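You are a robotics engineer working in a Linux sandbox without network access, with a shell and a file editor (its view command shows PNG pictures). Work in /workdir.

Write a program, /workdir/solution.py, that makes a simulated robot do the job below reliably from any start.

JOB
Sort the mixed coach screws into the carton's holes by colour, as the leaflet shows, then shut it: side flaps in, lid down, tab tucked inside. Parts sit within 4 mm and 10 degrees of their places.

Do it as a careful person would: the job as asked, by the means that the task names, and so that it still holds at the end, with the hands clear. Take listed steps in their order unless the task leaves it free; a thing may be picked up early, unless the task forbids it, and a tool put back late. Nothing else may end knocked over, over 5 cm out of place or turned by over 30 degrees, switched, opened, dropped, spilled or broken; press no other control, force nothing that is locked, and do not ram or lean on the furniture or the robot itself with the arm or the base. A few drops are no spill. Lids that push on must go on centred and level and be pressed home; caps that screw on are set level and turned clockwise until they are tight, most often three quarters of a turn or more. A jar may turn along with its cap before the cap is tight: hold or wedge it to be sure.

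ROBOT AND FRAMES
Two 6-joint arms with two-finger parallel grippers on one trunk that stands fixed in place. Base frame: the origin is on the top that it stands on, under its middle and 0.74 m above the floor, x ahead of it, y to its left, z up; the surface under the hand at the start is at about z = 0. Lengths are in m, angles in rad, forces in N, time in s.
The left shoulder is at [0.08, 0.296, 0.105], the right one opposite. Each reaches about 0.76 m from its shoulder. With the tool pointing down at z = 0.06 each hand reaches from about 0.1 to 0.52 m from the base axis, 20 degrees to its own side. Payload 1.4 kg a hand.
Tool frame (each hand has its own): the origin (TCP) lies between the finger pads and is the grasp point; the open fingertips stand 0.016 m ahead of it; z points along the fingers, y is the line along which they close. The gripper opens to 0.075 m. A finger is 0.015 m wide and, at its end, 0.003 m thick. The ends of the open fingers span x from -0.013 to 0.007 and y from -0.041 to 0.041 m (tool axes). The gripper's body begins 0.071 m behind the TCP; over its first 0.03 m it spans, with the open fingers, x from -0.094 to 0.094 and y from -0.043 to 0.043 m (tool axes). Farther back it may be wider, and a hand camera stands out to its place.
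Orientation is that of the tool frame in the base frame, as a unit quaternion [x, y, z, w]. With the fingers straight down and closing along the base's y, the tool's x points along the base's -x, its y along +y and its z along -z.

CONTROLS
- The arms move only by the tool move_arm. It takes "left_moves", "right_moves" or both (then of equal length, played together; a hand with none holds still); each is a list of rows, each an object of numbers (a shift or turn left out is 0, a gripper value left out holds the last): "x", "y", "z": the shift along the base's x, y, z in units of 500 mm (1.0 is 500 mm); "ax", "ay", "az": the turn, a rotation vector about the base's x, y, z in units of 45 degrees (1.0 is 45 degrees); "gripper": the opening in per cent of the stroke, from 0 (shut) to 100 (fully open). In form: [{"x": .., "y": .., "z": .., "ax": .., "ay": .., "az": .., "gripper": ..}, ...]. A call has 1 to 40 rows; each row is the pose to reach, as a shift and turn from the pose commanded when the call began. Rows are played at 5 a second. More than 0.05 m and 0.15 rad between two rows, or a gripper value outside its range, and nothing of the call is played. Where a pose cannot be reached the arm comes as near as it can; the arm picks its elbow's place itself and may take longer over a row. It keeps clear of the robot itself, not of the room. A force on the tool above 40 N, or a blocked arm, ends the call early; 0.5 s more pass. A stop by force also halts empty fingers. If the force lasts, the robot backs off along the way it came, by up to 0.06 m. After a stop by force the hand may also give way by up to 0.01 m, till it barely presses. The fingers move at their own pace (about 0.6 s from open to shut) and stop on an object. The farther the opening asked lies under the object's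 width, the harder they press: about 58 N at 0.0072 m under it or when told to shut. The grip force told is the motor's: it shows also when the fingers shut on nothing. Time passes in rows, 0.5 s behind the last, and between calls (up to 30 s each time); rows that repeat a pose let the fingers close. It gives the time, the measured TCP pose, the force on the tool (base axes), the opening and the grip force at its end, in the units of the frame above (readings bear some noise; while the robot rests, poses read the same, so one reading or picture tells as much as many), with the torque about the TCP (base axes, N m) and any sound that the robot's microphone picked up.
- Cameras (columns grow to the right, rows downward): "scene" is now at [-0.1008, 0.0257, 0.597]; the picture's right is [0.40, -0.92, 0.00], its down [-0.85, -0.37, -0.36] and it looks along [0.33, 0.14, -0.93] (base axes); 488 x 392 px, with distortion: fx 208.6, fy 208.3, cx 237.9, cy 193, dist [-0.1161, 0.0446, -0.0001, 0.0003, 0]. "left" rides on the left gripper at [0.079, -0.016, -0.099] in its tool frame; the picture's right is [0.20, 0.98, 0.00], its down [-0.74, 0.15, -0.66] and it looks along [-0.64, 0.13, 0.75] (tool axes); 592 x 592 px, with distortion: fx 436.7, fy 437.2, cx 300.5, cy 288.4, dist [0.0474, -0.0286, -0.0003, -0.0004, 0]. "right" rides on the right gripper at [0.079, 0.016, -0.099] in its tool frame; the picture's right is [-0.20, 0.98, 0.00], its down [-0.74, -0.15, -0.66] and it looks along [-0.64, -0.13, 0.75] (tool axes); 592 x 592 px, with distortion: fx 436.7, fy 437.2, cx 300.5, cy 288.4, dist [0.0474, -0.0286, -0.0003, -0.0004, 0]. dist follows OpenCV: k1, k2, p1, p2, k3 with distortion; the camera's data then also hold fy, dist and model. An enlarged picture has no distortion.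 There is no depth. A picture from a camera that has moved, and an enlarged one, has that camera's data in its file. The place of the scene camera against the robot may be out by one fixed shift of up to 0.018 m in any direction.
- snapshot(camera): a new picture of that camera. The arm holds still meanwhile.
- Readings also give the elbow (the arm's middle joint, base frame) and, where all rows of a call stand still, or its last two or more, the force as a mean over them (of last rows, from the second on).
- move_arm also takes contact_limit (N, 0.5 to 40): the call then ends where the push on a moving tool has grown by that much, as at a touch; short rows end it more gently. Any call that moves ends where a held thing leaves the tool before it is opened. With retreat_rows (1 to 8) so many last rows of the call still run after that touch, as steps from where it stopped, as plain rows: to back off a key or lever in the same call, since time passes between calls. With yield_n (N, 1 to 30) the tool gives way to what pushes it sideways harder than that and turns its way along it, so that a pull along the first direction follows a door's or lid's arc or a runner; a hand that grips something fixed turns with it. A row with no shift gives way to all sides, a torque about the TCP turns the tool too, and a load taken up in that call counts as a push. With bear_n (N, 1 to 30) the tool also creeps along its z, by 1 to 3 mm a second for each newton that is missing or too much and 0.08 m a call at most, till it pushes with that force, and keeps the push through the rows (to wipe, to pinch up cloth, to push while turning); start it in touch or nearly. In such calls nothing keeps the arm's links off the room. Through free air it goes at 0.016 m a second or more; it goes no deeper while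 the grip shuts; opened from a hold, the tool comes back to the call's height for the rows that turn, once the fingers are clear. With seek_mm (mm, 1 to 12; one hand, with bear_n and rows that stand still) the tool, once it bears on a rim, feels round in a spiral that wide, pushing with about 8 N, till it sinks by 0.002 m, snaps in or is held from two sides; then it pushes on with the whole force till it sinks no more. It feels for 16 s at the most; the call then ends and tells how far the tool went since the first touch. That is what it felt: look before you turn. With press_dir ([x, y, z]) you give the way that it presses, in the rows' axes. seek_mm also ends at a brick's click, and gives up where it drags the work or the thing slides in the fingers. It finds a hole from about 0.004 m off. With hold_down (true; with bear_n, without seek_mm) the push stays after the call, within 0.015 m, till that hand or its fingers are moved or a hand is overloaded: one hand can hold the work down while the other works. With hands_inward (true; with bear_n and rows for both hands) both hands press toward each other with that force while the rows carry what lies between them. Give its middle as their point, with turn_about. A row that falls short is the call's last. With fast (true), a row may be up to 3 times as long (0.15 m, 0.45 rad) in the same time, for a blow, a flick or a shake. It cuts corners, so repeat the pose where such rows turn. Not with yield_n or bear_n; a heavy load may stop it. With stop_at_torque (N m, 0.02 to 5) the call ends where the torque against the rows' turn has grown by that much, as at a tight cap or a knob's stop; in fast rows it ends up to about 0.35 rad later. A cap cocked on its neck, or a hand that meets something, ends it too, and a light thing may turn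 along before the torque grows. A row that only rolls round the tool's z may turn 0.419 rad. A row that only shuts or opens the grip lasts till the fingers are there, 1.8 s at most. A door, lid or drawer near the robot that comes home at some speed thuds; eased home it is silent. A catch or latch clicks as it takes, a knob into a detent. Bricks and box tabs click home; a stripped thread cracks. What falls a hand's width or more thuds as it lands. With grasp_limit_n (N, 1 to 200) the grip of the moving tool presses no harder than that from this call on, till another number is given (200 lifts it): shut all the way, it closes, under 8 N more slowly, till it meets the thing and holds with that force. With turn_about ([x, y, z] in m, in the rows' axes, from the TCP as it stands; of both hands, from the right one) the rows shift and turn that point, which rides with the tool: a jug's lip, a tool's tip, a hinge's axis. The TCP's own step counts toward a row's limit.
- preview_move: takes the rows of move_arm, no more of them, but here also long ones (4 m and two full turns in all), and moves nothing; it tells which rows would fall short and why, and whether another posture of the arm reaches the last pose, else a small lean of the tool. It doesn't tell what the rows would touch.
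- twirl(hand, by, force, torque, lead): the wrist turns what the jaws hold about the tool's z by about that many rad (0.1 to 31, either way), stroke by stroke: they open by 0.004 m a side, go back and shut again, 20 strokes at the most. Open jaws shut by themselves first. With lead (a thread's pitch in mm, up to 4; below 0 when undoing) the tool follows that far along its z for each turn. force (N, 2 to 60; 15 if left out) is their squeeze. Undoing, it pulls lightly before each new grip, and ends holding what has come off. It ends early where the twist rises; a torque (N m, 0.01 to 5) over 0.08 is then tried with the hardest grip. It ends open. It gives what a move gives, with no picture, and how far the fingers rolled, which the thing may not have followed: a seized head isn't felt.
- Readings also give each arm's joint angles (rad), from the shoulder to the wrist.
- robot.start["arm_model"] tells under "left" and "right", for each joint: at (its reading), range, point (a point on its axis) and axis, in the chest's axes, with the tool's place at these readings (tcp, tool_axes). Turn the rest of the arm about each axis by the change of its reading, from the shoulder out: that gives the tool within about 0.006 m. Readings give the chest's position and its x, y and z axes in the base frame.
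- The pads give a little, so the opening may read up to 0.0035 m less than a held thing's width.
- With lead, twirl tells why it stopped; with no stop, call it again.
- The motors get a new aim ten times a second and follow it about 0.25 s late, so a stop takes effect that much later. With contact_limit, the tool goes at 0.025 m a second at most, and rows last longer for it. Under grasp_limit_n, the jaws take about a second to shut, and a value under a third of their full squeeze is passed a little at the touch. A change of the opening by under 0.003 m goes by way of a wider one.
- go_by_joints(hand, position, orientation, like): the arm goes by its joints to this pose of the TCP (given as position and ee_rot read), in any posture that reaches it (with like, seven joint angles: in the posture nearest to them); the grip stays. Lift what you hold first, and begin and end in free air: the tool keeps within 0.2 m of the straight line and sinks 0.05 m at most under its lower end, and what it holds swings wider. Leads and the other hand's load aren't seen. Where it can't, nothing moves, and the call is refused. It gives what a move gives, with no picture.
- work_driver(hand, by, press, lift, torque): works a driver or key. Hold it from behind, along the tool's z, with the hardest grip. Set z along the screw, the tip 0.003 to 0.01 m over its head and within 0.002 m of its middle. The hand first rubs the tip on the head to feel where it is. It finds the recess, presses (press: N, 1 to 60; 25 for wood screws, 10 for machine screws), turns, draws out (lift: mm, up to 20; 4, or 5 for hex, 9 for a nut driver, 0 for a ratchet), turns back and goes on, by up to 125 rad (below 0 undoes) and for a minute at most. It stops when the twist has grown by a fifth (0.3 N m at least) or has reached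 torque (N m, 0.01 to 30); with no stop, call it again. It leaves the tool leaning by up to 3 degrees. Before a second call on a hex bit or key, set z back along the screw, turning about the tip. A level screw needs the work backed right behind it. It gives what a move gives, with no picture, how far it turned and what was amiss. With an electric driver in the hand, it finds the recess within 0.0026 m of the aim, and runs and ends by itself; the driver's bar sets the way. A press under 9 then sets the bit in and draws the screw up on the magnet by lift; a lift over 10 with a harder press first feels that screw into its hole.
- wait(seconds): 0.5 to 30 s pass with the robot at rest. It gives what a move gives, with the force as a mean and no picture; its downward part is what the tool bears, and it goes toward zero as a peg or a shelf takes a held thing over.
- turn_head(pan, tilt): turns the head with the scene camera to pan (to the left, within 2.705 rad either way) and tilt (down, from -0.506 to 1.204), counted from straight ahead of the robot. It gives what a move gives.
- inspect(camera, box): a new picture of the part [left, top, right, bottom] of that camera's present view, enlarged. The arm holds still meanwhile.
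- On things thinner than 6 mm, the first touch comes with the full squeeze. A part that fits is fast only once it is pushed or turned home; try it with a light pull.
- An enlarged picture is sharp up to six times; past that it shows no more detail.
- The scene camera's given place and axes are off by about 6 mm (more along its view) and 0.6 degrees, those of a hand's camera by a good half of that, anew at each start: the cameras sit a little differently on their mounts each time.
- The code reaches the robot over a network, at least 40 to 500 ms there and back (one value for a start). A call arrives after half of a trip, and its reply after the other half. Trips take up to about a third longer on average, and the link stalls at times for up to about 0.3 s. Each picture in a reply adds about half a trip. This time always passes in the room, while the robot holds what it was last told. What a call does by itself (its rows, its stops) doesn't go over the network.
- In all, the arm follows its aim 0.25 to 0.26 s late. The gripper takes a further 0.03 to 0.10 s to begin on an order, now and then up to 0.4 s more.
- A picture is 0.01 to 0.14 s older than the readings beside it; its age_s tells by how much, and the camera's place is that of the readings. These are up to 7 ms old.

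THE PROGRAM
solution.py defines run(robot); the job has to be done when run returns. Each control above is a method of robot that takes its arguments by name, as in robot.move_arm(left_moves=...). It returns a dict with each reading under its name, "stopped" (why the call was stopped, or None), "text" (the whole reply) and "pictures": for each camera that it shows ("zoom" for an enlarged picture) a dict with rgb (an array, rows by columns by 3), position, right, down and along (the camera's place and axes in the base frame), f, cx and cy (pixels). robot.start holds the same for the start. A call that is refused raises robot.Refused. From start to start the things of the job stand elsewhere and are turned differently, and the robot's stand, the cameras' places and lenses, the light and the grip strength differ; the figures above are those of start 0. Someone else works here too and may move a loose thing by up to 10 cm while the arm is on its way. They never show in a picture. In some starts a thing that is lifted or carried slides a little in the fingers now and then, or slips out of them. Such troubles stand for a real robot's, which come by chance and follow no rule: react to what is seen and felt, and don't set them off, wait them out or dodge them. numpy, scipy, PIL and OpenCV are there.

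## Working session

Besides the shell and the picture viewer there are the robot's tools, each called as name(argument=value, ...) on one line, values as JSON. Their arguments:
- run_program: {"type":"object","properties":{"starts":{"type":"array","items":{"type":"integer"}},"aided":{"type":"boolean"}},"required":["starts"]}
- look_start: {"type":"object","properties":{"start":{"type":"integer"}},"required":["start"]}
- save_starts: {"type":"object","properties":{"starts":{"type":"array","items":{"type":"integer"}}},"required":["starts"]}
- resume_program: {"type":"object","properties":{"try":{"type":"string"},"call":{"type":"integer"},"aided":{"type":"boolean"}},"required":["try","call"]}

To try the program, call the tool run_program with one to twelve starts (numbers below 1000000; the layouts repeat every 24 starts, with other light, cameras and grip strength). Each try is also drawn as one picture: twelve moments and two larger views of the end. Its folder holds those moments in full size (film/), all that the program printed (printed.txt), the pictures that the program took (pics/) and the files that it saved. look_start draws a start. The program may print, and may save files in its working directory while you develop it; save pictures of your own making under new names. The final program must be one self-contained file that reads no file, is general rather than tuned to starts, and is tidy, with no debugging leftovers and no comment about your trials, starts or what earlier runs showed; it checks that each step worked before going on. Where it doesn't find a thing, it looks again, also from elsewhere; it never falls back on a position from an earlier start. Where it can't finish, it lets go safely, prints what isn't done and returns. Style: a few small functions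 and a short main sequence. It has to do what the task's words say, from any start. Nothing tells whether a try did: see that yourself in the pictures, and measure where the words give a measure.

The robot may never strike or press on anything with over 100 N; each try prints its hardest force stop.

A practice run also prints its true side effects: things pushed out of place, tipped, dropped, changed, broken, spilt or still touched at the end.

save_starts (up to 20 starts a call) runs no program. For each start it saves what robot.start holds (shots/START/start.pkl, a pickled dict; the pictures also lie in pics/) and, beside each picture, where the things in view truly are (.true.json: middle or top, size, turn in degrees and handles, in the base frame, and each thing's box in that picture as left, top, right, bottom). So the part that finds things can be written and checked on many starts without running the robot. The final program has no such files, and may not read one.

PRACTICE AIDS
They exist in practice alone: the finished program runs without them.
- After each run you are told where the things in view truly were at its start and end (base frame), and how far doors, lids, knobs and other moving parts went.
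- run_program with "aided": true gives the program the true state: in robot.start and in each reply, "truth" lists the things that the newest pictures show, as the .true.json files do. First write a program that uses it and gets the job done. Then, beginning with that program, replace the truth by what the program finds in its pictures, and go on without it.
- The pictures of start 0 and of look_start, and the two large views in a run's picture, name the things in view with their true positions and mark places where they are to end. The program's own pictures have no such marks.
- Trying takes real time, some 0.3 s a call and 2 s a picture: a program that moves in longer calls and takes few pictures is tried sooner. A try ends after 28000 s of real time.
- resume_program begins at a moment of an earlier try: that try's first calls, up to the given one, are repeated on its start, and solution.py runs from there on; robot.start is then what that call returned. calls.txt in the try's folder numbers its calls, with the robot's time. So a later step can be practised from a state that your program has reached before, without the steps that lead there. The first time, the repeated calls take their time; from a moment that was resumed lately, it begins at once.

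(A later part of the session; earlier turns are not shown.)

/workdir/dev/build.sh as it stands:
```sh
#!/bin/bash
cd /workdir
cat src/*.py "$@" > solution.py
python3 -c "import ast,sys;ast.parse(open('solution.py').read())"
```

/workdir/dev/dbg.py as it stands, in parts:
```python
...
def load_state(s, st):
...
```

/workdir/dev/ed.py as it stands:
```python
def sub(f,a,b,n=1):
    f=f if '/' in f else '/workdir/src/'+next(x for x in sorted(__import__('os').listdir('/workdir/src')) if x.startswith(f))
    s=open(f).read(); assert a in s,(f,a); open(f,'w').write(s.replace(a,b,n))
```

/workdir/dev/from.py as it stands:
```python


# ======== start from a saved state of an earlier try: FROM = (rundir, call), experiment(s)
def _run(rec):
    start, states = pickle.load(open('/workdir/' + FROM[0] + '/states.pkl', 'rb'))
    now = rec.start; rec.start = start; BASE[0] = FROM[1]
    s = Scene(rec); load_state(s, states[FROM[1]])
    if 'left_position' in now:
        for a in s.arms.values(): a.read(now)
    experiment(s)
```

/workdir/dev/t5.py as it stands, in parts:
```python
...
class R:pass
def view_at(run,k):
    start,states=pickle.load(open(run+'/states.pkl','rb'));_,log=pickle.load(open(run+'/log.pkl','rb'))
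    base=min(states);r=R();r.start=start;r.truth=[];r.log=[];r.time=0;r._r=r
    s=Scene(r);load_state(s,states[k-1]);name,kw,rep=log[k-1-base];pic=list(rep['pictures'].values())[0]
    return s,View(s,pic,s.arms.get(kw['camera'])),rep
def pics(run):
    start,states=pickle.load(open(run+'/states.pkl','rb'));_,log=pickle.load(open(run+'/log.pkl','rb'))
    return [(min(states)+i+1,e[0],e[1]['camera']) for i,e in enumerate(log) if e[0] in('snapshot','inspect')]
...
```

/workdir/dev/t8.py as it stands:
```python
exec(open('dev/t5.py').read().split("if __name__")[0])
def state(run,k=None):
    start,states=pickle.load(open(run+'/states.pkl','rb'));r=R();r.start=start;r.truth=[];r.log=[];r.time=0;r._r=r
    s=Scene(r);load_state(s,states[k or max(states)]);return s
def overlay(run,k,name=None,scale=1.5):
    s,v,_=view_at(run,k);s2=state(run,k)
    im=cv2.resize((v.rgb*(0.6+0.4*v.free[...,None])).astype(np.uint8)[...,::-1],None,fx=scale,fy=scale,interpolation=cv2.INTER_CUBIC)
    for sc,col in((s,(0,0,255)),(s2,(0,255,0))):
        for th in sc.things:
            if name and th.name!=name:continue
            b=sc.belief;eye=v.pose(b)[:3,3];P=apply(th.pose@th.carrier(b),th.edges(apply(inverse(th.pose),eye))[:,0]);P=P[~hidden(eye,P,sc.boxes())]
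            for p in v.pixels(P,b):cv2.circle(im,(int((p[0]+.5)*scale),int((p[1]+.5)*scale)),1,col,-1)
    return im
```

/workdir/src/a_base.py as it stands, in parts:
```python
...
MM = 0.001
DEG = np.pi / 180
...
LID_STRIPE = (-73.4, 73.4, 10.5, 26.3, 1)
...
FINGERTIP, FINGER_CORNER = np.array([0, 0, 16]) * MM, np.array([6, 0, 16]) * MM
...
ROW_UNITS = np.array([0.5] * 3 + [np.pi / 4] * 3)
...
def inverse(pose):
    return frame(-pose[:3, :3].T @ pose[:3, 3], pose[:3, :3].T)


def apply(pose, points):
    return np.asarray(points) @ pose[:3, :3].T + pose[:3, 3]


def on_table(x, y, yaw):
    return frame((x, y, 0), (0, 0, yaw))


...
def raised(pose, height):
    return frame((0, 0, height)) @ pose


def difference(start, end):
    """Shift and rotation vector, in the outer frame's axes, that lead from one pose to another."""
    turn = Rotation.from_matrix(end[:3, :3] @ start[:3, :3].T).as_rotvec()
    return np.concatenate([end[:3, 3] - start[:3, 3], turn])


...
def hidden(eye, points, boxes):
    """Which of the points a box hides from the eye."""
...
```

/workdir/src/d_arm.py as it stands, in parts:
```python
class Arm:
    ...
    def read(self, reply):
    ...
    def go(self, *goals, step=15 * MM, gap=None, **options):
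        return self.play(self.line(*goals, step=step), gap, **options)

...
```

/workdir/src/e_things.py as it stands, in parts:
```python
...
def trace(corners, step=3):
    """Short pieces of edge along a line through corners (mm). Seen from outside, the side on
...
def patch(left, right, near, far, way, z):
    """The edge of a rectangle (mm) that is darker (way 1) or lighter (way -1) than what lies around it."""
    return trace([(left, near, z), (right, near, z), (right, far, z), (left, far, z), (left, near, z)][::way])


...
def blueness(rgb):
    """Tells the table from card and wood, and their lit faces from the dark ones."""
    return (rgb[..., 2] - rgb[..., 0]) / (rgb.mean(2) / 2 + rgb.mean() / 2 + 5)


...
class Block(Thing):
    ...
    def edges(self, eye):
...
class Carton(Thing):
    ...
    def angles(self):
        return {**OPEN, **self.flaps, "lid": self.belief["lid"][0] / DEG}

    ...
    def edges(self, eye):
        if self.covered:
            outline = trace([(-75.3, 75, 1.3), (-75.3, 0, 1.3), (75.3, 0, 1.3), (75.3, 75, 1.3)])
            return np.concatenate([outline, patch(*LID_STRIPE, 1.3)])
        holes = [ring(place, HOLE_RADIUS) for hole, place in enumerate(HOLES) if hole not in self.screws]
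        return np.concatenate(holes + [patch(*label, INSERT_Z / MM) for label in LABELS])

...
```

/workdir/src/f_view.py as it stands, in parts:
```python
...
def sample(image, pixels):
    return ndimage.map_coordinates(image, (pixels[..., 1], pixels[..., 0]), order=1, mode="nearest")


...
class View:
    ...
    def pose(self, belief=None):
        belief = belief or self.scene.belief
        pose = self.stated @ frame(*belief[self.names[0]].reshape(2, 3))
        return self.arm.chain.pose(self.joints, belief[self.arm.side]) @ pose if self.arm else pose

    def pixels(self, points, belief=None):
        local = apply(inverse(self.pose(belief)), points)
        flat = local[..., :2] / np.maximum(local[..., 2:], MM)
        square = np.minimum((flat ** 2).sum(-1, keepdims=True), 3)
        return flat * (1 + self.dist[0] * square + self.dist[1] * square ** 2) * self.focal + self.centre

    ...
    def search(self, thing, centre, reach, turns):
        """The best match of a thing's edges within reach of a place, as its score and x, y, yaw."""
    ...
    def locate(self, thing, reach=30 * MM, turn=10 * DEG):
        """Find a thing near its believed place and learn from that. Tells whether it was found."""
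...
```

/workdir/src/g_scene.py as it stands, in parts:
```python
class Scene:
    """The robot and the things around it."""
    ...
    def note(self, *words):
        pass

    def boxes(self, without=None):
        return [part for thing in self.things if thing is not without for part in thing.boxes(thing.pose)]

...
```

View /workdir/runs/036_start29/film.png

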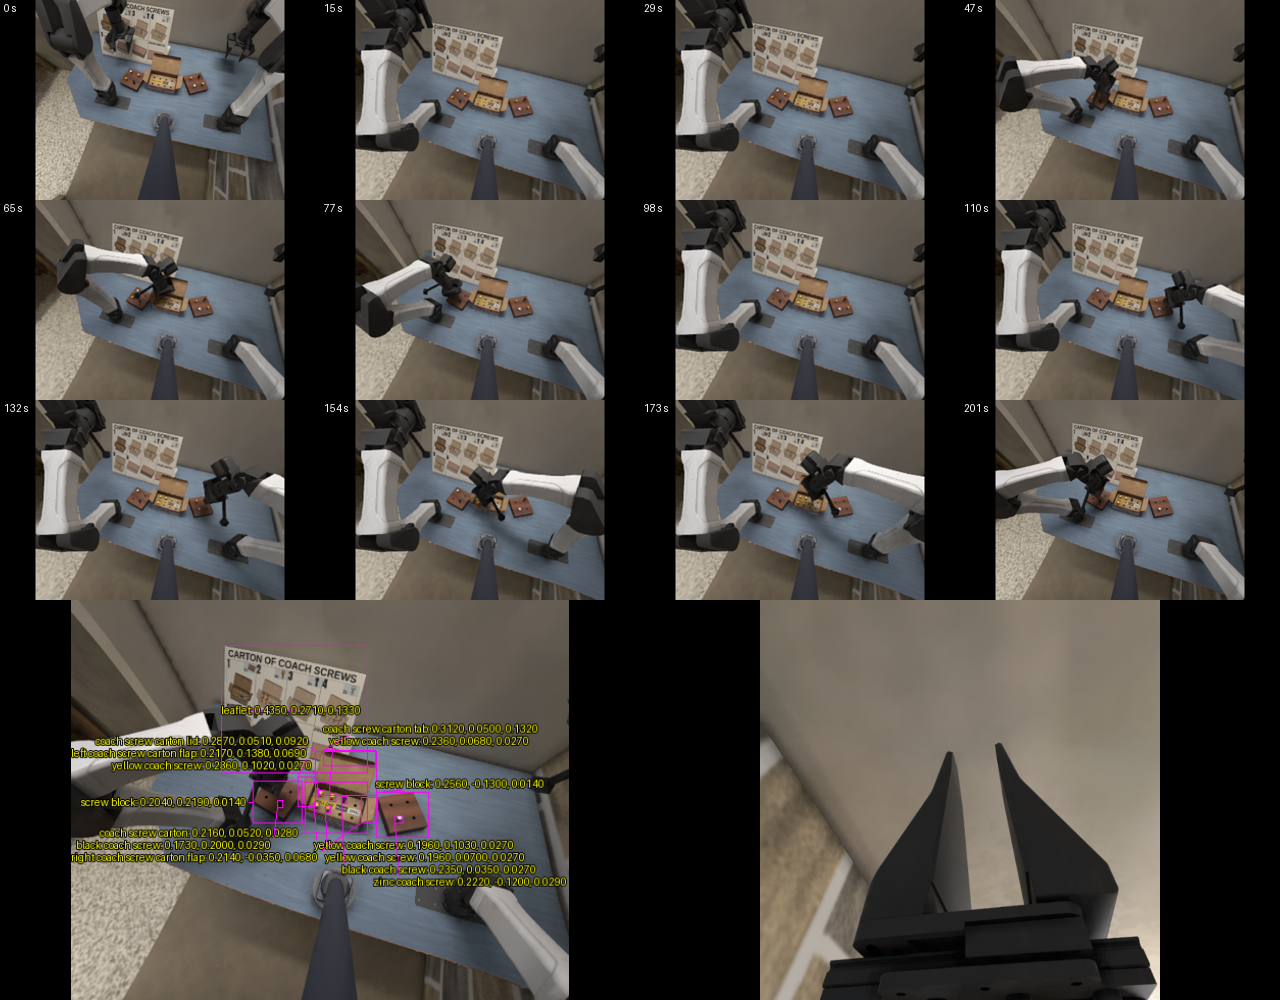

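```bash
cd /workdir && cat > dev/x4.py <<'E'
FROM=('runs/036_start29',144)
def experiment(s):
    a=s.arms['left'];p=a.pose
    for h in range(4,60,4):
        try:a.go(raised(p,h*MM),step=8*MM)
        except Trouble as e:s.note('T',e)
        t=[t for t in s.robot.truth if t['name'].startswith('black') and t['centre'][1]>.15]
        s.note('lift',h,difference(p,a.pose)[:3]/MM,a.gap,a.force,t and (t[0]['centre'],t[0]['tilt'],t[0]['foot_top_z']))
E
dev/build.sh dev/dbg.py dev/from.py dev/x4.py
```

```text
(no output)
```

resume_program(try="runs/036_start29", call=144, aided=true)

```text
start 29: the program ran to its end; ended at 209 s after 14 calls; force stops 0; side effects: none; picture: runs/037_start29/film.png
truly, at the start (base frame, m): coach screw carton middle [0.215, 0.052, 0.028], turned -90.0 degrees; yellow coach screw middle [0.186, 0.249, 0.029], turned -104.0 degrees; yellow coach screw middle [0.223, 0.189, 0.029], turned -104.0 degrees; yellow coach screw middle [0.246, -0.164, 0.029], turned -63.0 degrees; yellow coach screw middle [0.267, -0.096, 0.029], turned -63.0 degrees; black coach screw middle [0.175, 0.2, 0.029], turned -104.0 degrees; black coach screw middle [0.29, -0.141, 0.029], turned -63.0 degrees; zinc coach screw middle [0.235, 0.237, 0.029], turned -104.0 degrees; zinc coach screw middle [0.223, -0.12, 0.029], turned -63.0 degrees; leaflet middle [0.435, 0.271, 0.133], turned -94.0 degrees; screw block middle [0.205, 0.219, 0.014], turned -104.0 degrees; left coach screw carton flap middle [0.216, 0.138, 0.069], turned to 132.0 degrees (shut 0.0, open 200.0); screw block middle [0.257, -0.13, 0.014], turned -63.0 degrees; coach screw carton tab middle [0.311, 0.051, 0.132], turned to 36.0 degrees (shut 5.0, open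 100.0); coach screw carton lid middle [0.287, 0.051, 0.092], turned to 128.0 degrees (shut 0.0, open 200.0); right coach screw carton flap middle [0.214, -0.036, 0.068], turned to 138.0 degrees (shut 0.0, open 200.0)
truly, at the end (base frame, m): coach screw carton middle [0.216, 0.052, 0.028], turned -91.0 degrees; yellow coach screw middle [0.197, 0.103, 0.027], turned -91.0 degrees; yellow coach screw middle [0.237, 0.102, 0.027], turned -150.0 degrees; yellow coach screw middle [0.236, 0.069, 0.027], turned -31.0 degrees; yellow coach screw middle [0.195, 0.07, 0.027], turned -31.0 degrees; black coach screw middle [0.175, 0.2, 0.029], turned -104.0 degrees; black coach screw middle [0.236, 0.034, 0.027], turned -32.0 degrees; zinc coach screw middle [0.223, -0.12, 0.029], turned -63.0 degrees; left coach screw carton flap middle [0.217, 0.138, 0.069], turned to 132.0 degrees (shut 0.0, open 200.0); screw block middle [0.204, 0.219, 0.014], turned -104.0 degrees; coach screw carton lid middle [0.288, 0.051, 0.091], turned to 128.4 degrees (shut 0.0, open 200.0); coach screw carton tab middle [0.312, 0.05, 0.132], turned to 36.0 degrees (shut 5.0, open 100.0); right coach screw carton flap middle [0.214, -0.035, 0.068], turned to 138.0 degrees (shut 0.0, open 200.0); leaflet middle [0.435, 0.271, 0.133], turned -94.0 degrees; screw block middle [0.256, -0.13, 0.014], turned -63.0 degrees
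truly, parts that move: left coach screw carton flap turns from 0 (shut) to 200 (open) degrees: 132 at the start, 132 to 132 on the way, 132 at the end; coach screw carton tab turns from 5 (shut) to 100 (open) degrees: 36 at the start, 36 to 36 on the way, 36 at the end; coach screw carton lid turns from 0 (shut) to 200 (open) degrees: 128 at the start, 128 to 128.4 on the way, 128.4 at the end; right coach screw carton flap turns from 0 (shut) to 200 (open) degrees: 138 at the start, 138 to 138 on the way, 138 at the end
```

```bash
cd /workdir && cat $(ls -d runs/* | tail -1)/notes.txt | cut -c1-160; for n in 24 31 35 36; do echo == $n; sed -n '/lid top/,$p' runs/036_start$n/notes.txt | grep -v 'locate\|TEXT' | cut -c1-130 | head -$([ $n = 35 ] && echo 34 || echo 17); done
```

```text
#145 t198 lift 4 [-0.3   0.67  1.9 ] 0.0118 [-0.6  0.1 -1.1] [[0.174 0.201 0.031] 0 [0.008 0.053]]
#146 t199 lift 8 [-0.23  0.01  7.9 ] 0.0118 [ 0.5 -0.3 -0.8] [[0.174 0.201 0.036] 0 [0.014 0.059]]
#147 t200 lift 12 [-0.25  0.36 12.01] 0.0118 [-0.1  1.  -1.5] [[0.174 0.201 0.041] 0 [0.018 0.063]]
#148 t200 lift 16 [ 0.03 -0.46 15.89] 0.0124 [ 0.6  1.  -1.1] [[0.173 0.2 0.029] 1 [0.006 0.052]]
   STOP stopped in row 1 (left hand): the held thing left the tool; the commanded pose is now the measured one
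#149 t202 T a move ended early: stopped in row 1 (left hand): the held thing left the tool; the commanded pose is now the measured one
#149 t202 lift 20 [ 0.13 -0.51 19.9 ] 0.0001 [-0.2 -0.4  0.7] [[0.175 0.2 0.029] 3 [0.006 0.052]]
#150 t202 lift 24 [-0.78  0.65 22.4 ] 0.0001 [-0.7 -0.2 -0.8] [[0.175 0.2 0.029] 3 [0.006 0.052]]
#151 t203 lift 28 [ 0.55 -0.73 28.93] 0.0001 [ 0.2  0.1 -1.2] [[0.175 0.2 0.029] 3 [0.006 0.052]]
#152 t204 lift 32 [ 0.16  0.55 31.71] 0.0001 [-0.3 -0.5 -1.2] [[0.175 0.2 0.029] 3 [0.006 0.052]]
#153 t205 lift 36 [-0.07 -0.3  35.83] 0.0001 [-1.  -0.7 -2.4] [[0.175 0.2 0.029] 3 [0.006 0.052]]
#154 t206 lift 40 [-0.29 -0.64 40.33] 0.0001 [-0.2  0.5 -0.7] [[0.175 0.2 0.029] 3 [0.006 0.052]]
#155 t206 lift 44 [ 0.08  0.42 43.33] 0.0001 [ 1.  -0.5 -0.4] [[0.175 0.2 0.029] 3 [0.006 0.052]]
#156 t207 lift 48 [ 0.06  0.18 48.22] 0.0001 [ 0.7  1.2 -1.3] [[0.175 0.2 0.029] 3 [0.006 0.052]]
#157 t208 lift 52 [-0.08  0.51 52.16] 0.0001 [-0.8 -0.2 -0.3] [[0.175 0.2 0.029] 3 [0.006 0.052]]
#158 t209 lift 56 [ 0.21 -0.21 55.66] 0.0001 [ 0.3  0.3 -1.4] [[0.175 0.2 0.029] 3 [0.006 0.052]]
real 14 s cpu 1
== 24
#214 t371 a lid top C[178 140] -73.0 L 35.3 R 35.2 lid 60.9 tab 35.9
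#217 t391 a past flaps C[178 140] -73.0 L 21.6 R 21.6 lid 48.0 tab 35.8
#219 t401 a low C[178 140] -73.0 L 5.4 R 5.4 lid 11.8 tab 35.8
#220 t403 a lid C[178 140] -73.0 L 13.6 R 13.6 lid 34.0 tab 35.8
#222 t408 a lid seen 34 C[178 140] -73.0 L 13.6 lid 34.0 tab 35.8
#222 t408 way  1 right [121 30]
#228 t423 a -59 13 76 [-0.3 -0.3  0.1] C[178 140] -73.0 L 11.4 R 11.4 lid 28.8 tab 35.8
#229 t424 a -52 16 75.5 [-1.2 -4.3 -0.2] C[178 139] -73.0 L 12.7 R 12.7 lid 31.9 tab 35.8
#230 t425 a -46 19 75 [ 0.  -0.6  0.2] C[178 139] -73.0 L 12.6 R 12.6 lid 31.7 tab 34.9
#231 t426 a -39.5 21 75 [-0.4 -1.6 -0.3] C[178 139] -73.0 L 14.9 R 14.9 lid 36.7 tab 16.5
#232 t427 a -39.5 21 68 [-0.4  0.9  1.7] C[178 139] -73.0 L 14.6 R 14.6 lid 36.1 tab 5.5
#233 t430 a -39.5 21 56 [-0.5 -0.6  5.6] C[180 140] -73.0 tilt 4 L 8.6 R 8.6 lid 21.3 tab -15.0
#234 t431 a -40.5 21 51 [-1.  -2.7  7.3] C[181 141] -72.0 tilt 1 L 7.2 R 7.2 lid 17.5 tab -15.0
#235 t432 a -42.5 21 46 [ 0.3 -1.4  7.1] C[183 142] -71.0 L 1.5 R 1.5 lid -0.0 tab 5.8
#236 t434 a -47 21 46 [ 0.3 -1.3  5.3] C[184 143] -71.0 L 1.5 R 1.5 lid -0.0 tab 5.8
#237 t436 a -47 21 62 [0.8 0.  0. ] C[184 143] -71.0 L 1.5 R 1.5 lid -0.0 tab 5.8
#238 t438 a -50 21 120 [ 0.  -1.  -0.9] C[184 143] -71.0 L 1.5 R 1.5 lid 0.0 tab 5.8
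== 31
#229 t468 a lid top C[217 133] -83.0 L 35.2 R 35.0 lid 60.9 tab 35.9
#232 t490 a past flaps C[217 132] -83.0 L 21.4 R 21.4 lid 47.8 tab 35.8
#234 t500 a low C[217 132] -83.0 L 5.5 R 5.5 lid 12.3 tab 35.8
#235 t503 a lid C[217 132] -83.0 L 13.7 R 13.7 lid 34.1 tab 35.8
#237 t508 a lid seen 34.4 C[217 132] -83.0 L 13.7 R 13.7 lid 34.1 tab 35.8
#237 t508 way  1 right [112 30]
#243 t526 a -59 13 76 [0.5 0.5 0. ] C[217 132] -83.0 L 10.9 R 10.9 lid 27.7 tab 35.8
#244 t527 a -52 16 75.5 [-1.7 -3.  -0.5] C[217 132] -83.0 L 12.1 R 12.1 lid 30.7 tab 35.8
#245 t529 a -46 19 75 [-0.9 -1.  -0.4] C[217 132] -83.0 L 12.3 R 12.3 lid 31.0 tab 34.6
#246 t530 a -39.5 21 75 [0.4 2.1 1.6] C[216 132] -83.0 L 14.4 R 14.4 lid 35.6 tab 15.6
#247 t532 a -39.5 21 68 [-1.3 -1.8  0.5] C[216 132] -82.0 L 13.8 R 13.8 lid 34.3 tab 4.6
#248 t534 a -39.5 21 56 [-0.2 -1.5  5.1] C[217 132] -82.0 tilt 1 L 7.9 R 7.9 lid 19.5 tab -15.0
#249 t536 a -40.5 21 51 [-0.8 -0.8  7.3] C[220 133] -82.0 tilt 2 L 6.1 R 6.1 lid 14.2 tab -12.2
#250 t538 a -42.5 21 46 [ 0.  -1.5  8. ] C[221 134] -82.0 tilt 2 L 4.4 R 4.4 lid 8.6 tab -5.2
#251 t539 a -47 21 46 [ 0.6 -0.5  5.9] C[221 134] -82.0 L 1.5 R 1.5 lid -0.0 tab 5.8
#252 t542 a -47 21 62 [-0.4 -1.2  0.3] C[221 134] -82.0 L 1.5 R 1.5 lid 0.0 tab 5.8
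#253 t545 a -50 21 120 [-0.2  0.1 -0.7] C[221 134] -82.0 L 1.5 R 1.5 lid 0.0 tab 5.8
== 35
#229 t368 a lid top C[149  42] -92.0 L 35.3 R 35.2 lid 60.8 tab 30.1
#232 t386 a past flaps C[149  42] -92.0 L 20.2 R 20.2 lid 46.0 tab 30.7
#234 t396 a low C[149  42] -92.0 L 5.7 R 5.7 lid 12.7 tab 31.0
#235 t398 a lid C[149  42] -92.0 L 14.1 R 14.1 lid 35.0 tab 31.0
#237 t403 a lid seen 35.1 C[149  42] -92.0
#237 t403 way  1 right [103 30]
#243 t418 a -59 13 76 [0.5 0.4 0.5] C[149  42] -92.0 L 11.0 R 11.0 lid 27.8 tab 31.1
#244 t419 a -52 16 75.5 [ 0.2 -0.2 -0.2] C[148  42] -92.0 L 9.2 R 9.2 lid 23.2 tab 31.1
#245 t420 a -46 19 75 [-1.3 -0.6 -0.5] C[148  42] -92.0 L 10.8 R 10.8 lid 27.4 tab 31.1
#246 t421 a -39.5 21 75 [-1.  -1.3  0.2] C[148  42] -91.0 L 11.2 R 11.2 lid 28.5 tab 13.3
#247 t422 a -39.5 21 68 [-1.3  1.2  0.5] C[148  42] -91.0 L 9.7 R 9.7 lid 24.4 tab 4.1
#248 t424 a -39.5 21 56 [-1.6 -1.   6. ] C[148  42] -91.0 L 4.3 R 4.3 lid 8.3 tab 3.3
#249 t426 a -40.5 21 51 [-1.6 -2.3  9.6] C[150  44] -91.0 L 4.2 R 4.2 lid 8.2 tab 3.9
#250 t427 a -42.5 21 46 [-2.2 -3.1  9.9] C[152  46] -92.0 L 4.2 R 4.2 lid 8.2 tab 4.3
#251 t428 a -47 21 46 [-0.5 -2.9  8.9] C[154  47] -92.0 L 4.2 R 4.2 lid 8.2 tab 4.7
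#252 t430 a -47 21 62 [-0.6  0.3  0.5] C[154  47] -92.0 L 2.1 R 2.1 lid 1.7 tab 42.4
#253 t433 a -50 21 120 [-0.3 -0.2 -0.1] C[154  47] -92.0 L 10.3 R 10.3 lid 26.1 tab 41.2
#255 t437 a lid seen 25.6 C[154  47] -92.0
#255 t437 way  1 right [103 30]
#261 t452 a -59 13 76 [0.3 0.  0.5] C[154  47] -92.0 L 10.3 R 10.3 lid 26.1 tab 41.2
#262 t453 a -52 16 75.5 [-1.6 -2.3 -0.4] C[154  47] -92.0 L 9.7 R 9.7 lid 24.5 tab 41.2
#263 t454 a -46 19 75 [-0.8 -1.4 -0.9] C[154  47] -92.0 L 10.3 R 10.3 lid 26.1 tab 39.5
#264 t455 a -39.5 21 75 [-0.3 -0.5  0.6] C[155  47] -92.0 L 11.1 R 11.1 lid 28.1 tab 18.1
#265 t456 a -39.5 21 68 [-0.1  0.5  1.9] C[155  47] -92.0 L 10.3 R 10.3 lid 26.0 tab 10.9
#266 t458 a -39.5 21 56 [-0.9 -2.   7.6] C[155  47] -92.0 L 4.2 R 4.2 lid 8.1 tab 10.6
#267 t460 a -40.5 21 51 [-1.3 -2.   6.3] C[158  51] -91.0 L 4.2 R 4.2 lid 8.0 tab 11.9
#268 t462 a -42.5 21 46 [-2.  -2.5  7. ] C[160  55] -91.0 L 4.1 R 4.1 lid 7.9 tab 14.0
#269 t463 a -47 21 46 [-0.2 -2.2  5.6] C[162  55] -91.0 L 1.5 R 1.5 lid 0.0 tab 61.9
#270 t465 a -47 21 62 [ 0.1 -0.7  0.1] C[162  55] -91.0 L 2.0 R 2.0 lid 1.3 tab 45.9
#271 t468 a -50 21 120 [0.4 0.3 0.4] C[162  55] -91.0 L 9.1 R 9.1 lid 22.7 tab 44.8
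#273 t472 a lid seen 22.3 C[162  55] -91.0 L 9.1
#273 t472 way  1 right [104 30]
#279 t486 a -59 13 76 [-0.8 -0.3  0.1] C[162  55] -91.0 L 9.1 R 9.1 lid 22.7 tab 44.8
#280 t487 a -52 16 75.5 [-0.1 -0.1  1.3] C[162  55] -91.0 L 9.1 R 9.1 lid 22.7 tab 44.8
== 36
#231 t417 a lid top C[136  66] -98.0 L 35.0 R 34.9 lid 60.6 tab 31.2
#234 t437 a past flaps C[135  66] -98.0 L 19.6 R 19.6 lid 45.2 tab 31.7
#236 t447 a low C[135  66] -98.0 L 5.4 R 5.4 lid 11.9 tab 31.9
#237 t450 a lid C[135  66] -98.0 L 13.6 R 13.6 lid 34.0 tab 31.9
#239 t454 a lid seen 33.8 C[135  66] -98.0 L 13.6
#239 t454 way  1 right [97.3 30]
#245 t470 a -59 13 76 [0.7 1.  1. ] C[135  66] -98.0 L 10.4 R 10.4 lid 26.4 tab 31.9
#246 t472 a -52 16 75.5 [-0.3  0.9  1. ] C[135  66] -98.0 L 10.3 R 10.3 lid 26.0 tab 32.0
#247 t473 a -46 19 75 [-0.5  0.3  0.7] C[135  66] -98.0 L 10.4 R 10.4 lid 26.4 tab 30.7
#248 t474 a -39.5 21 75 [-1.2 -0.6  0.7] C[135  67] -98.0 L 11.5 R 11.5 lid 29.1 tab 14.2
#249 t475 a -39.5 21 68 [-2.6  0.1  1.9] C[135  67] -98.0 L 9.9 R 9.9 lid 24.9 tab 6.0
#250 t478 a -39.5 21 56 [-2.2 -2.5  9.7] C[135  67] -97.0 L 4.2 R 4.2 lid 8.2 tab 8.1
#251 t479 a -40.5 21 51 [-1.7 -2.8 10.2] C[136  68] -97.0 L 4.2 R 4.2 lid 8.2 tab 8.8
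#252 t480 a -42.5 21 46 [-1.8 -3.  11. ] C[139  70] -97.0 L 4.2 R 4.2 lid 8.1 tab 10.1
#253 t482 a -47 21 46 [-0.9 -2.9  9.7] C[141  73] -96.0 L 4.2 R 4.2 lid 8.0 tab 12.2
#254 t484 a -47 21 62 [ 0.1 -0.1  1.3] C[141  72] -96.0 L 2.1 R 2.1 lid 1.6 tab 43.0
#255 t486 a -50 21 120 [-1.5 -0.7 -0.8] C[142  73] -96.0 L 10.0 R 10.0 lid 25.2 tab 43.5
```

```bash
cd /workdir && cat > dev/t12.py <<'E'
# tuck: believed finger place vs the one that the true tab implies
import sys,re;args=sys.argv[1:]
exec(open('dev/t8.py').read())
for run in args:
    start,states=pickle.load(open(run+'/states.pkl','rb'));_,log=pickle.load(open(run+'/log.pkl','rb'));b=min(states)
    rr=R();rr.start=start;rr.truth=[];rr.log=[];rr.time=0;rr._r=rr;s=Scene(rr);line=''
    for k,f,z in re.findall(r'#(\d+) t\d+ a (-[\d.]+) [\d.]+ ([\d.]+) ',open(run+'/notes.txt').read()):
        k=int(k);load_state(s,states[k-1]);e=log[k-1-b];a=s.arms['right' if 'right_moves' in e[1] else 'left'];r=e[2];a.read(r);T={t['name']:t for t in r['truth']}
        F=min((apply(inverse(s.carton.pose)@a.pose,FINGER_CORNER+(0,w*a.gap/2,0))/MM for w in(1,-1)),key=lambda p:p[1])
        if 'coach screw carton lid' not in T:continue
        th,t=T['coach screw carton lid']['now'],T['coach screw carton tab']['now']
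        tip=np.array([45-86*np.cos(th*DEG)-15.3*np.sin((th+t)*DEG),58+86*np.sin(th*DEG)-15.3*np.cos((th+t)*DEG)])
        if float(f)>-43:line+=' | %.1f z%.0f tip %.1f d%+.1f L%.0f'%(F[1],F[2],tip[0],tip[0]-F[1]-.149*(tip[1]-F[2]),th)
        if float(z)>100:print(run[5:],line,'->',th);line=''
E
python3 dev/t12.py runs/036_start{24,31,32,34,35,36,37} runs/034_start4
```

```text
036_start24  | -39.2 z77 tip -36.2 d-0.6 L37 | -38.3 z74 tip -34.6 d+0.2 L36 | -34.8 z66 tip -36.8 d-3.2 L21 | -36.0 z63 tip -37.7 d-2.5 L18 | -38.0 z57 tip -42.5 d-2.4 L-0 -> 0.0
036_start31  | -39.9 z77 tip -36.9 d-0.2 L36 | -39.9 z73 tip -35.7 d+1.1 L34 | -38.1 z65 tip -37.3 d-0.1 L20 | -36.8 z63 tip -38.9 d-2.2 L14 | -37.8 z59 tip -40.9 d-2.6 L9 -> 0.0
036_start32  | -39.5 z76 tip -36.1 d+0.5 L35 | -38.7 z73 tip -35.4 d+0.8 L31 | -38.1 z65 tip -38.0 d-0.4 L17 | -38.9 z62 tip -39.1 d-0.2 L13 | -39.6 z60 tip -41.6 d-1.1 L7 -> 0.0
036_start34  | -39.4 z76 tip -38.4 d-1.3 L31 | -39.2 z74 tip -38.1 d-1.0 L30 | -39.0 z64 tip -40.2 d-1.1 L14 | -39.2 z58 tip -42.5 d-1.0 L-0 | -40.2 z57 tip -42.5 d-0.2 L-0 -> 0.0
036_start35  | -40.9 z75 tip -40.8 d-1.8 L28 | -40.2 z72 tip -40.6 d-1.5 L24 | -39.8 z63 tip -43.2 d-2.3 L8 | -39.4 z62 tip -43.3 d-3.0 L8 | -40.0 z61 tip -43.4 d-2.5 L8 -> 26.1
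036_start35  | -40.7 z76 tip -41.9 d-3.0 L28 | -40.0 z73 tip -41.5 d-3.0 L26 | -39.8 z62 tip -45.0 d-4.2 L8 | -38.2 z61 tip -45.4 d-6.3 L8 | -38.0 z60 tip -45.9 d-7.3 L8 -> 22.7
036_start35  | -39.5 z76 tip -41.3 d-3.2 L27 | -38.3 z71 tip -40.2 d-3.1 L24 | -38.7 z62 tip -42.8 d-3.1 L8 | -38.3 z62 tip -42.8 d-3.5 L8 | -40.2 z62 tip -43.0 d-1.8 L8 -> 22.7
036_start35  | -42.5 z75 tip -44.4 d-3.4 L25 | -40.9 z71 tip -43.5 d-3.6 L22 | -40.2 z59 tip -52.6 d-11.0 L1 | -40.5 z58 tip -54.3 d-12.7 L0 | -41.9 z57 tip -54.5 d-11.7 L-0 -> 21.2
036_start35  | -39.1 z75 tip -40.7 d-2.8 L26 | -37.2 z70 tip -39.8 d-3.7 L24 | -36.5 z61 tip -42.6 d-4.9 L6 | -36.5 z59 tip -42.6 d-4.4 L3 | -36.3 z57 tip -42.5 d-4.2 L-0 -> 0.0
036_start36  | -41.3 z76 tip -40.6 d-1.2 L29 | -41.0 z73 tip -40.9 d-1.0 L25 | -40.6 z64 tip -44.4 d-2.5 L8 | -39.9 z63 tip -44.6 d-3.6 L8 | -40.5 z62 tip -44.9 d-3.5 L8 -> 25.2
036_start36  | -40.8 z76 tip -41.6 d-2.2 L27 | -40.3 z71 tip -42.0 d-2.2 L20 | -40.0 z63 tip -44.5 d-3.3 L8 | -40.1 z59 tip -54.5 d-13.2 L0 | -40.5 z58 tip -54.6 d-13.0 L-0 -> 21.6
036_start36  | -39.2 z75 tip -41.3 d-3.2 L25 | -38.2 z72 tip -40.1 d-3.0 L24 | -39.2 z63 tip -42.9 d-2.5 L8 | -38.8 z62 tip -43.1 d-3.3 L8 | -39.1 z61 tip -43.4 d-3.4 L8 -> 21.5
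036_start36  | -41.1 z75 tip -43.0 d-3.2 L26 | -41.2 z72 tip -43.5 d-3.2 L22 | -41.8 z60 tip -54.6 d-11.4 L-0 | -40.9 z59 tip -54.5 d-12.4 L-0 | -41.2 z58 tip -54.6 d-12.4 L-0 -> 20.9
036_start36  | -37.7 z76 tip -40.2 d-3.9 L27 | -36.7 z71 tip -39.6 d-4.1 L24 | -37.1 z62 tip -42.2 d-4.1 L8 | -36.6 z58 tip -42.5 d-3.6 L-0 | -38.0 z58 tip -42.5 d-2.4 L-0 -> 0.0
036_start37  | -40.2 z77 tip -38.0 d-0.7 L34 | -39.2 z75 tip -37.3 d-0.7 L32 | -37.8 z63 tip -40.8 d-2.2 L10 | -39.0 z58 tip -42.5 d-1.3 L-0 | -39.7 z57 tip -42.5 d-0.7 L-0 -> 0.0
034_start4  | -40.8 z75 tip -38.1 d-0.6 L34 | -40.7 z73 tip -36.8 d+0.9 L33 | -39.3 z64 tip -38.5 d-0.0 L18 -> 29.1
034_start4  | -41.5 z76 tip -40.0 d-1.0 L31 | -40.3 z73 tip -39.2 d-1.2 L29 | -39.1 z61 tip -41.9 d-2.3 L10 -> 0.0
```

```bash
cd /workdir && grep locate runs/036_start26/notes.txt | cut -c1-100; grep locate runs/036_start27/notes.txt | tail -4| cut -c1-100; grep -h "leaflet" runs/036_*/notes.txt | grep -v 'MOVED\| 0 0 ' | cut -d' ' -f7,8 | tr '\n' ';'; python3 - <<'E'
exec(open('dev/t8.py').read())
P=pics('runs/036_start26');print(P)
ims=[cv2.resize(view_at('runs/036_start26',k)[1].rgb.astype(np.uint8)[...,::-1],(600,480)) for k in (P[-1][0],P[-3][0])]
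P=pics('runs/036_start27')
ims+=[cv2.resize(overlay('runs/036_start27',k,'carton'),(600,480)) for k in (P[-2][0],P[-1][0])]
cv2.imwrite('dev/v.png',np.vstack([np.hstack(ims[:2]),np.hstack(ims[2:])]))
st,log=pickle.load(open('runs/036_start33/log.pkl','rb'));print(log[-1][2]['text'][:900]);print(len(log[-1][1]['right_moves']));print(np.array([list(r.values()) for r in log[-1][1]['right_moves']])[-4:]*ROW_UNITS*[1000,1000,1000,57,57,57],(np.array(log[-1][2]['right_position'])-log[-2][2]['right_position'])*1000)
E
```

```text
#10 t8 locate scene camera carton 216 1 0.0289  prior err [  3. -11.] 0.0
#11 t8 locate scene camera first block 173 0.824 0.158  prior err [  3.5 -10.5] 2.0
#11 t8 locate scene camera first block 173 0.824 0 MOVED prior err [  3.5 -10.5] 2.0
#13 t8 locate scene camera second block 76 0.809 0.106  prior err [ 2.  -3.5] -1.0
#13 t8 locate scene camera second block 76 0.817 0 MOVED prior err [ 2.  -3.5] -1.0
#15 t8 locate scene camera leaflet 31 0.508 0.114 
#15 t8 locate scene camera leaflet 31 0.508 0 MOVED
#16 t8 locate scene camera leaflet 0 0 0.114 
#16 t8 locate scene camera leaflet 0 0 0 MOVED
#17 t8 locate scene camera leaflet 37 0.463 0.354 
#17 t8 locate scene camera leaflet 37 0.463 0 MOVED
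#239 t451 locate scene camera carton 130 0.625 0.459  prior err [-5.26  0.45] -0.4
#239 t451 locate scene camera carton 128 0.615 0 MOVED prior err [-5.26  0.45] -0.4
#242 t460 locate right carton 51 0.347 1.86  prior err [-9.84 -1.57] -0.3
#242 t460 locate right carton 54 0.386 8.11e-22 MOVED prior err [-9.84 -1.57] -0.3
81 0.91;31 0.508;37 0.463;;be seen;61 0.824;76 0.962;74 0.725;68 0.932;73 0.737;71 0.74;79 0.878;92 0.893;104 1;85 0.85;[(2, 'snapshot', 'left'), (4, 'snapshot', 'left'), (5, 'snapshot', 'right'), (7, 'snapshot', 'right'), (9, 'snapshot', 'scene'), (10, 'inspect', 'scene'), (11, 'inspect', 'scene'), (12, 'inspect', 'scene'), (13, 'inspect', 'scene'), (14, 'inspect', 'scene'), (15, 'inspect', 'scene'), (16, 'inspect', 'scene'), (17, 'inspect', 'scene')]
time: 103.3
left_position: [0.3139, 0.3774, 0.3809]
left_ee_rot: [-0.109, 0.729, 0.1, 0.669]
left_ft_force: [0.3, -0.1, 0.4]
left_ft_torque: [-0.01, -0.01, 0.0]
left_finger_gap: 0.0199
left_finger_force: 0.1
left_joint angles: [-0.295, -0.796, 0.0, 1.943, 0.51, 1.573, 0.002]
left_elbow: [-0.1001, 0.251, 0.2901]
right_position: [0.1731, -0.1352, 0.1449]
right_ee_rot: [-0.212, 0.942, 0.114, 0.232]
right_ft_force: [0.1, -0.2, -1.1]
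right_ft_torque: [0.05, 0.03, -0.01]
right_finger_gap: 0.0285
right_finger_force: 0.0
right_joint angles: [0.991, -0.6, 0.0, 2.203, 1.038, 1.726, 0.51]
right_elbow: [-0.0115, -0.4094, 0.3239]
right joints allow a turn about the tool's z of: [1.571, -2.967]
the right forearm leant on something, up to 11 N
chest position: [-0.0, -0.0001, 0.1051]
chest axes: [[1.0, 0.0, 0.0], [0.0, 1.0, 0.0], [0.0, 0.0, 1.0]]
head pan, tilt: [0.298, 1.052]
stops so far: 1
stopped in
13
[[-124.75  162.19 -215.48   -3.27   50.68   25.99]
 [-146.27  163.17 -230.8    -6.66   54.68   26.99]
 [-166.47  161.03 -244.16  -10.39   58.11   27.67]
 [-185.63  156.06 -256.1   -14.51   61.07   28.09]] [-153.4  164.3 -235.6]
```

View /workdir/dev/v.png

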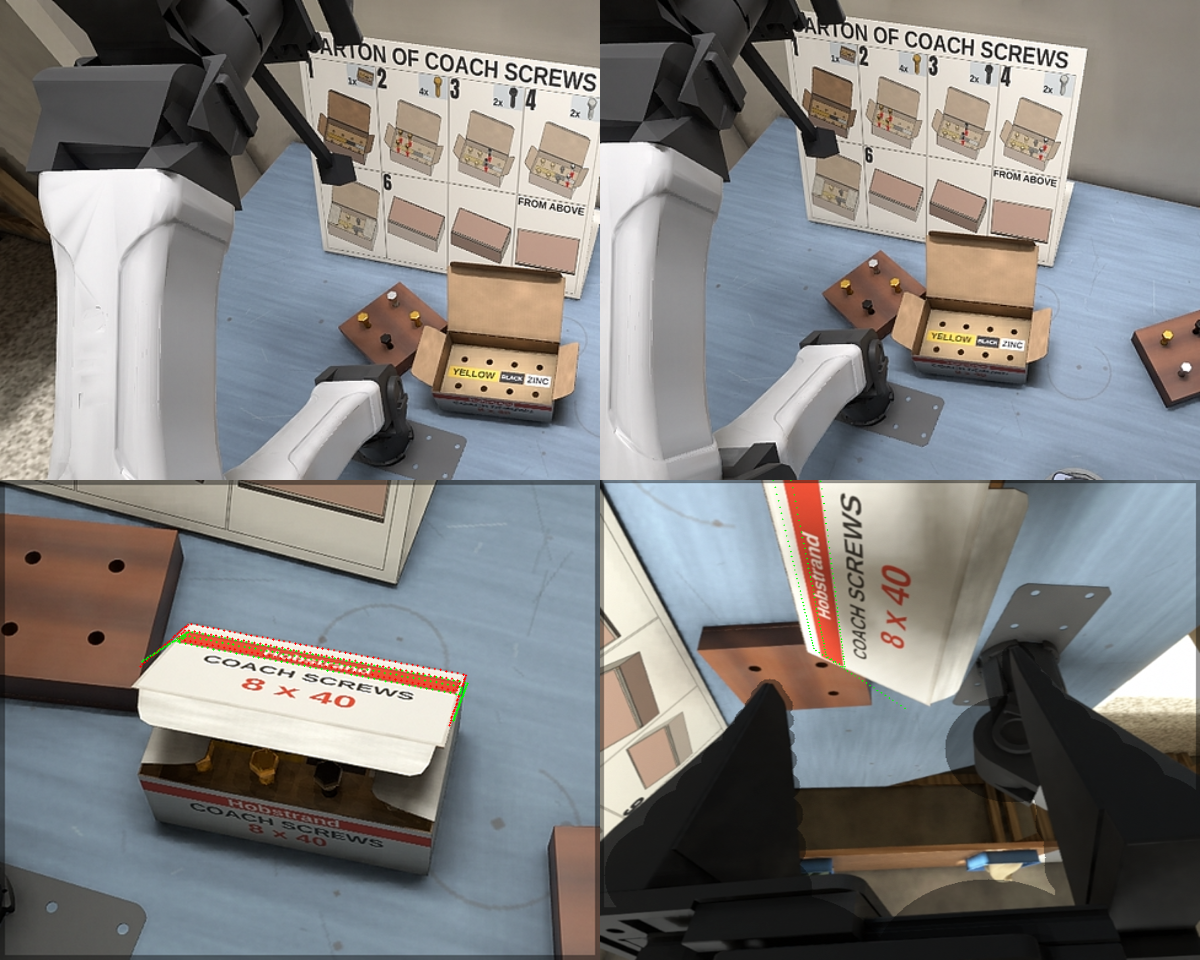

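```bash
cd /workdir && python3 - <<'E'
exec(open('/workdir/dev/ed.py').read())
sub('e','''            outline = trace([(-75.3, 75, 1.3), (-75.3, 0, 1.3), (75.3, 0, 1.3), (75.3, 75, 1.3)])
            return np.concatenate([outline, patch(*LID_STRIPE, 1.3)])
''','''            edges = [trace([(-75.3, 75, 1.3), (-75.3, 0, 1.3), (75.3, 0, 1.3), (75.3, 75, 1.3)]), patch(*LID_STRIPE, 1.3)]
            if self.angles["lid"] > 15 and eye[1] < -0.1:
                edges.append(trace([(-62, 95.6, -12), (62, 95.6, -12)]))  # the tab's free edge
            return np.concatenate(edges)
''')
E
python3 dev/t11.py runs/036_start{24,27,31,32,34,35,37} 2>&1 | grep "scene\|False \[" | cut -c1-150
python3 - <<'E'
exec(open('dev/t8.py').read())
run='runs/036_start26';s,v,r=view_at(run,15);th=s.leaflet
print([t for t in r['truth'] if t['name']=='leaflet'],s.belief['leaflet'])
v.locate(th);eye=v.pose()[:3,3]
_,seen=v.search(th,s.belief['leaflet'][:2],.03,s.belief['leaflet'][2]+np.arange(-10,11,2.5)*DEG);print(seen,apply(on_table(*seen),(0,.096,0)))
im=cv2.resize(v.rgb.astype(np.uint8)[...,::-1],None,fx=2,fy=2);P=apply(on_table(*seen),th.edges(0)[:,0]);h=hidden(eye,P,s.boxes())|(sample(v.free,v.pixels(P))==0)
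for p,k in zip(v.pixels(P),h):cv2.circle(im,(int(p[0]*2+1),int(p[1]*2+1)),2,(0,0,255) if k else (0,255,0),-1)
b=cv2.resize(np.clip(blueness(v.rgb)*300+128,0,255).astype(np.uint8),None,fx=2,fy=2)
cv2.imwrite('dev/v.png',np.hstack([im[100:700,200:],np.dstack([b]*3)[100:700,200:]]))
E
```

```text
036_start24 222 scene True [[234 0.959 0.707 ]] lid 34.0 true 34.0 [-2.   -0.11] -0.5 8.3/14.3
036_start24 240 scene True [[49 0.236 3.07 ] [205 0.986 0 MOVED]] lid -2.2 true 0.0 [-2.08  0.38] -0.1 13.3/13.0
036_start27 239 scene True [[193 0.775 0.705 ] [194 0.779 0 MOVED]] lid 35.3 true 35.5 [-4.84  0.29] -0.4 8.3/12.9
036_start27 242 right False [[51 0.347 1.86 ] [54 0.386 8.11e-22 MOVED]] lid 45.4 true 35.5 [-9.84 -1.57] -0.3 False
036_start31 237 scene True [[218 0.883 0 ]] lid 34.3 true 34.1 [-8.11  2.63] 0.3 8.8/13.6
036_start31 255 scene True [[90 0.433 2.02 ] [204 0.981 0 MOVED]] lid -1.8 true 0.0 [-8.23  2.14] 0.3 13.5/13.4
036_start32 235 scene True [[211 0.847 0.673 ] [209 0.839 0 MOVED]] lid 36.9 true 36.5 [-6.18  2.35] 0.4 8.4/12.8
036_start32 253 scene True [[128 0.615 1.52 ] [198 0.952 0 MOVED]] lid -2.3 true 0.0 [-5.55  2.17] 1.2 13.5/13.3
036_start34 239 scene True [[214 0.859 0.648 ]] lid 32.7 true 32.7 [-5.97 -1.11] -0.7 8.4/13.5
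036_start34 257 scene True [[76 0.365 2.68 ] [192 0.923 0 MOVED]] lid -2.2 true 0.0 [-5.57 -0.73] 0.3 12.9/12.6
036_start35 237 scene True [[218 0.876 0 ]] lid 35.5 true None [3.19 1.79] 0.4 8.6/13.3
036_start35 255 scene True [[107 0.446 3.48 ] [232 0.932 0 MOVED]] lid 26.0 true None [3.51 1.91] 0.0 10.3/14.3
036_start35 273 scene True [[241 0.968 0 MOVED]] lid 22.6 true None [3.3  1.79] -0.0 11.4/14.4
036_start35 291 scene True [[73 0.293 1.96 ] [240 0.964 0 MOVED]] lid 22.8 true None [3.79 2.31] -0.3 11.4/14.5
036_start35 309 scene True [[45 0.181 3.02 ] [229 0.92 0 MOVED]] lid 21.1 true None [3.81 2.14] 0.4 12.0/14.0
036_start35 327 scene True [[63 0.303 2.92 ] [201 0.966 0 MOVED]] lid -2.1 true None [3.67 1.84] 0.3 13.4/13.3
036_start37 231 scene True [[204 0.819 1 ] [204 0.819 0 MOVED]] lid 36.3 true 36.3 [-5.58  3.74] 0.5 8.3/13.5
036_start37 249 scene True [[70 0.337 2.35 ] [193 0.928 0 MOVED]] lid -2.8 true 0.0 [-5.15  3.83] 0.7 13.3/13.2
[{'name': 'leaflet', 'centre': [0.429, 0.338, 0.133], 'size': [0.42, 0.193, 0.265], 'yaw': -86.0, 'tilt': 0, 'foot_top_z': [0.0, 0.265]}] [ 0.32  0.35 -1.62]
#0 t0 locate scene camera leaflet 31 0.508 0.114 
#0 t0 locate scene camera leaflet 31 0.508 0 MOVED
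[ 0.32  0.34 -1.62] [0.42 0.33 0.  ]
```

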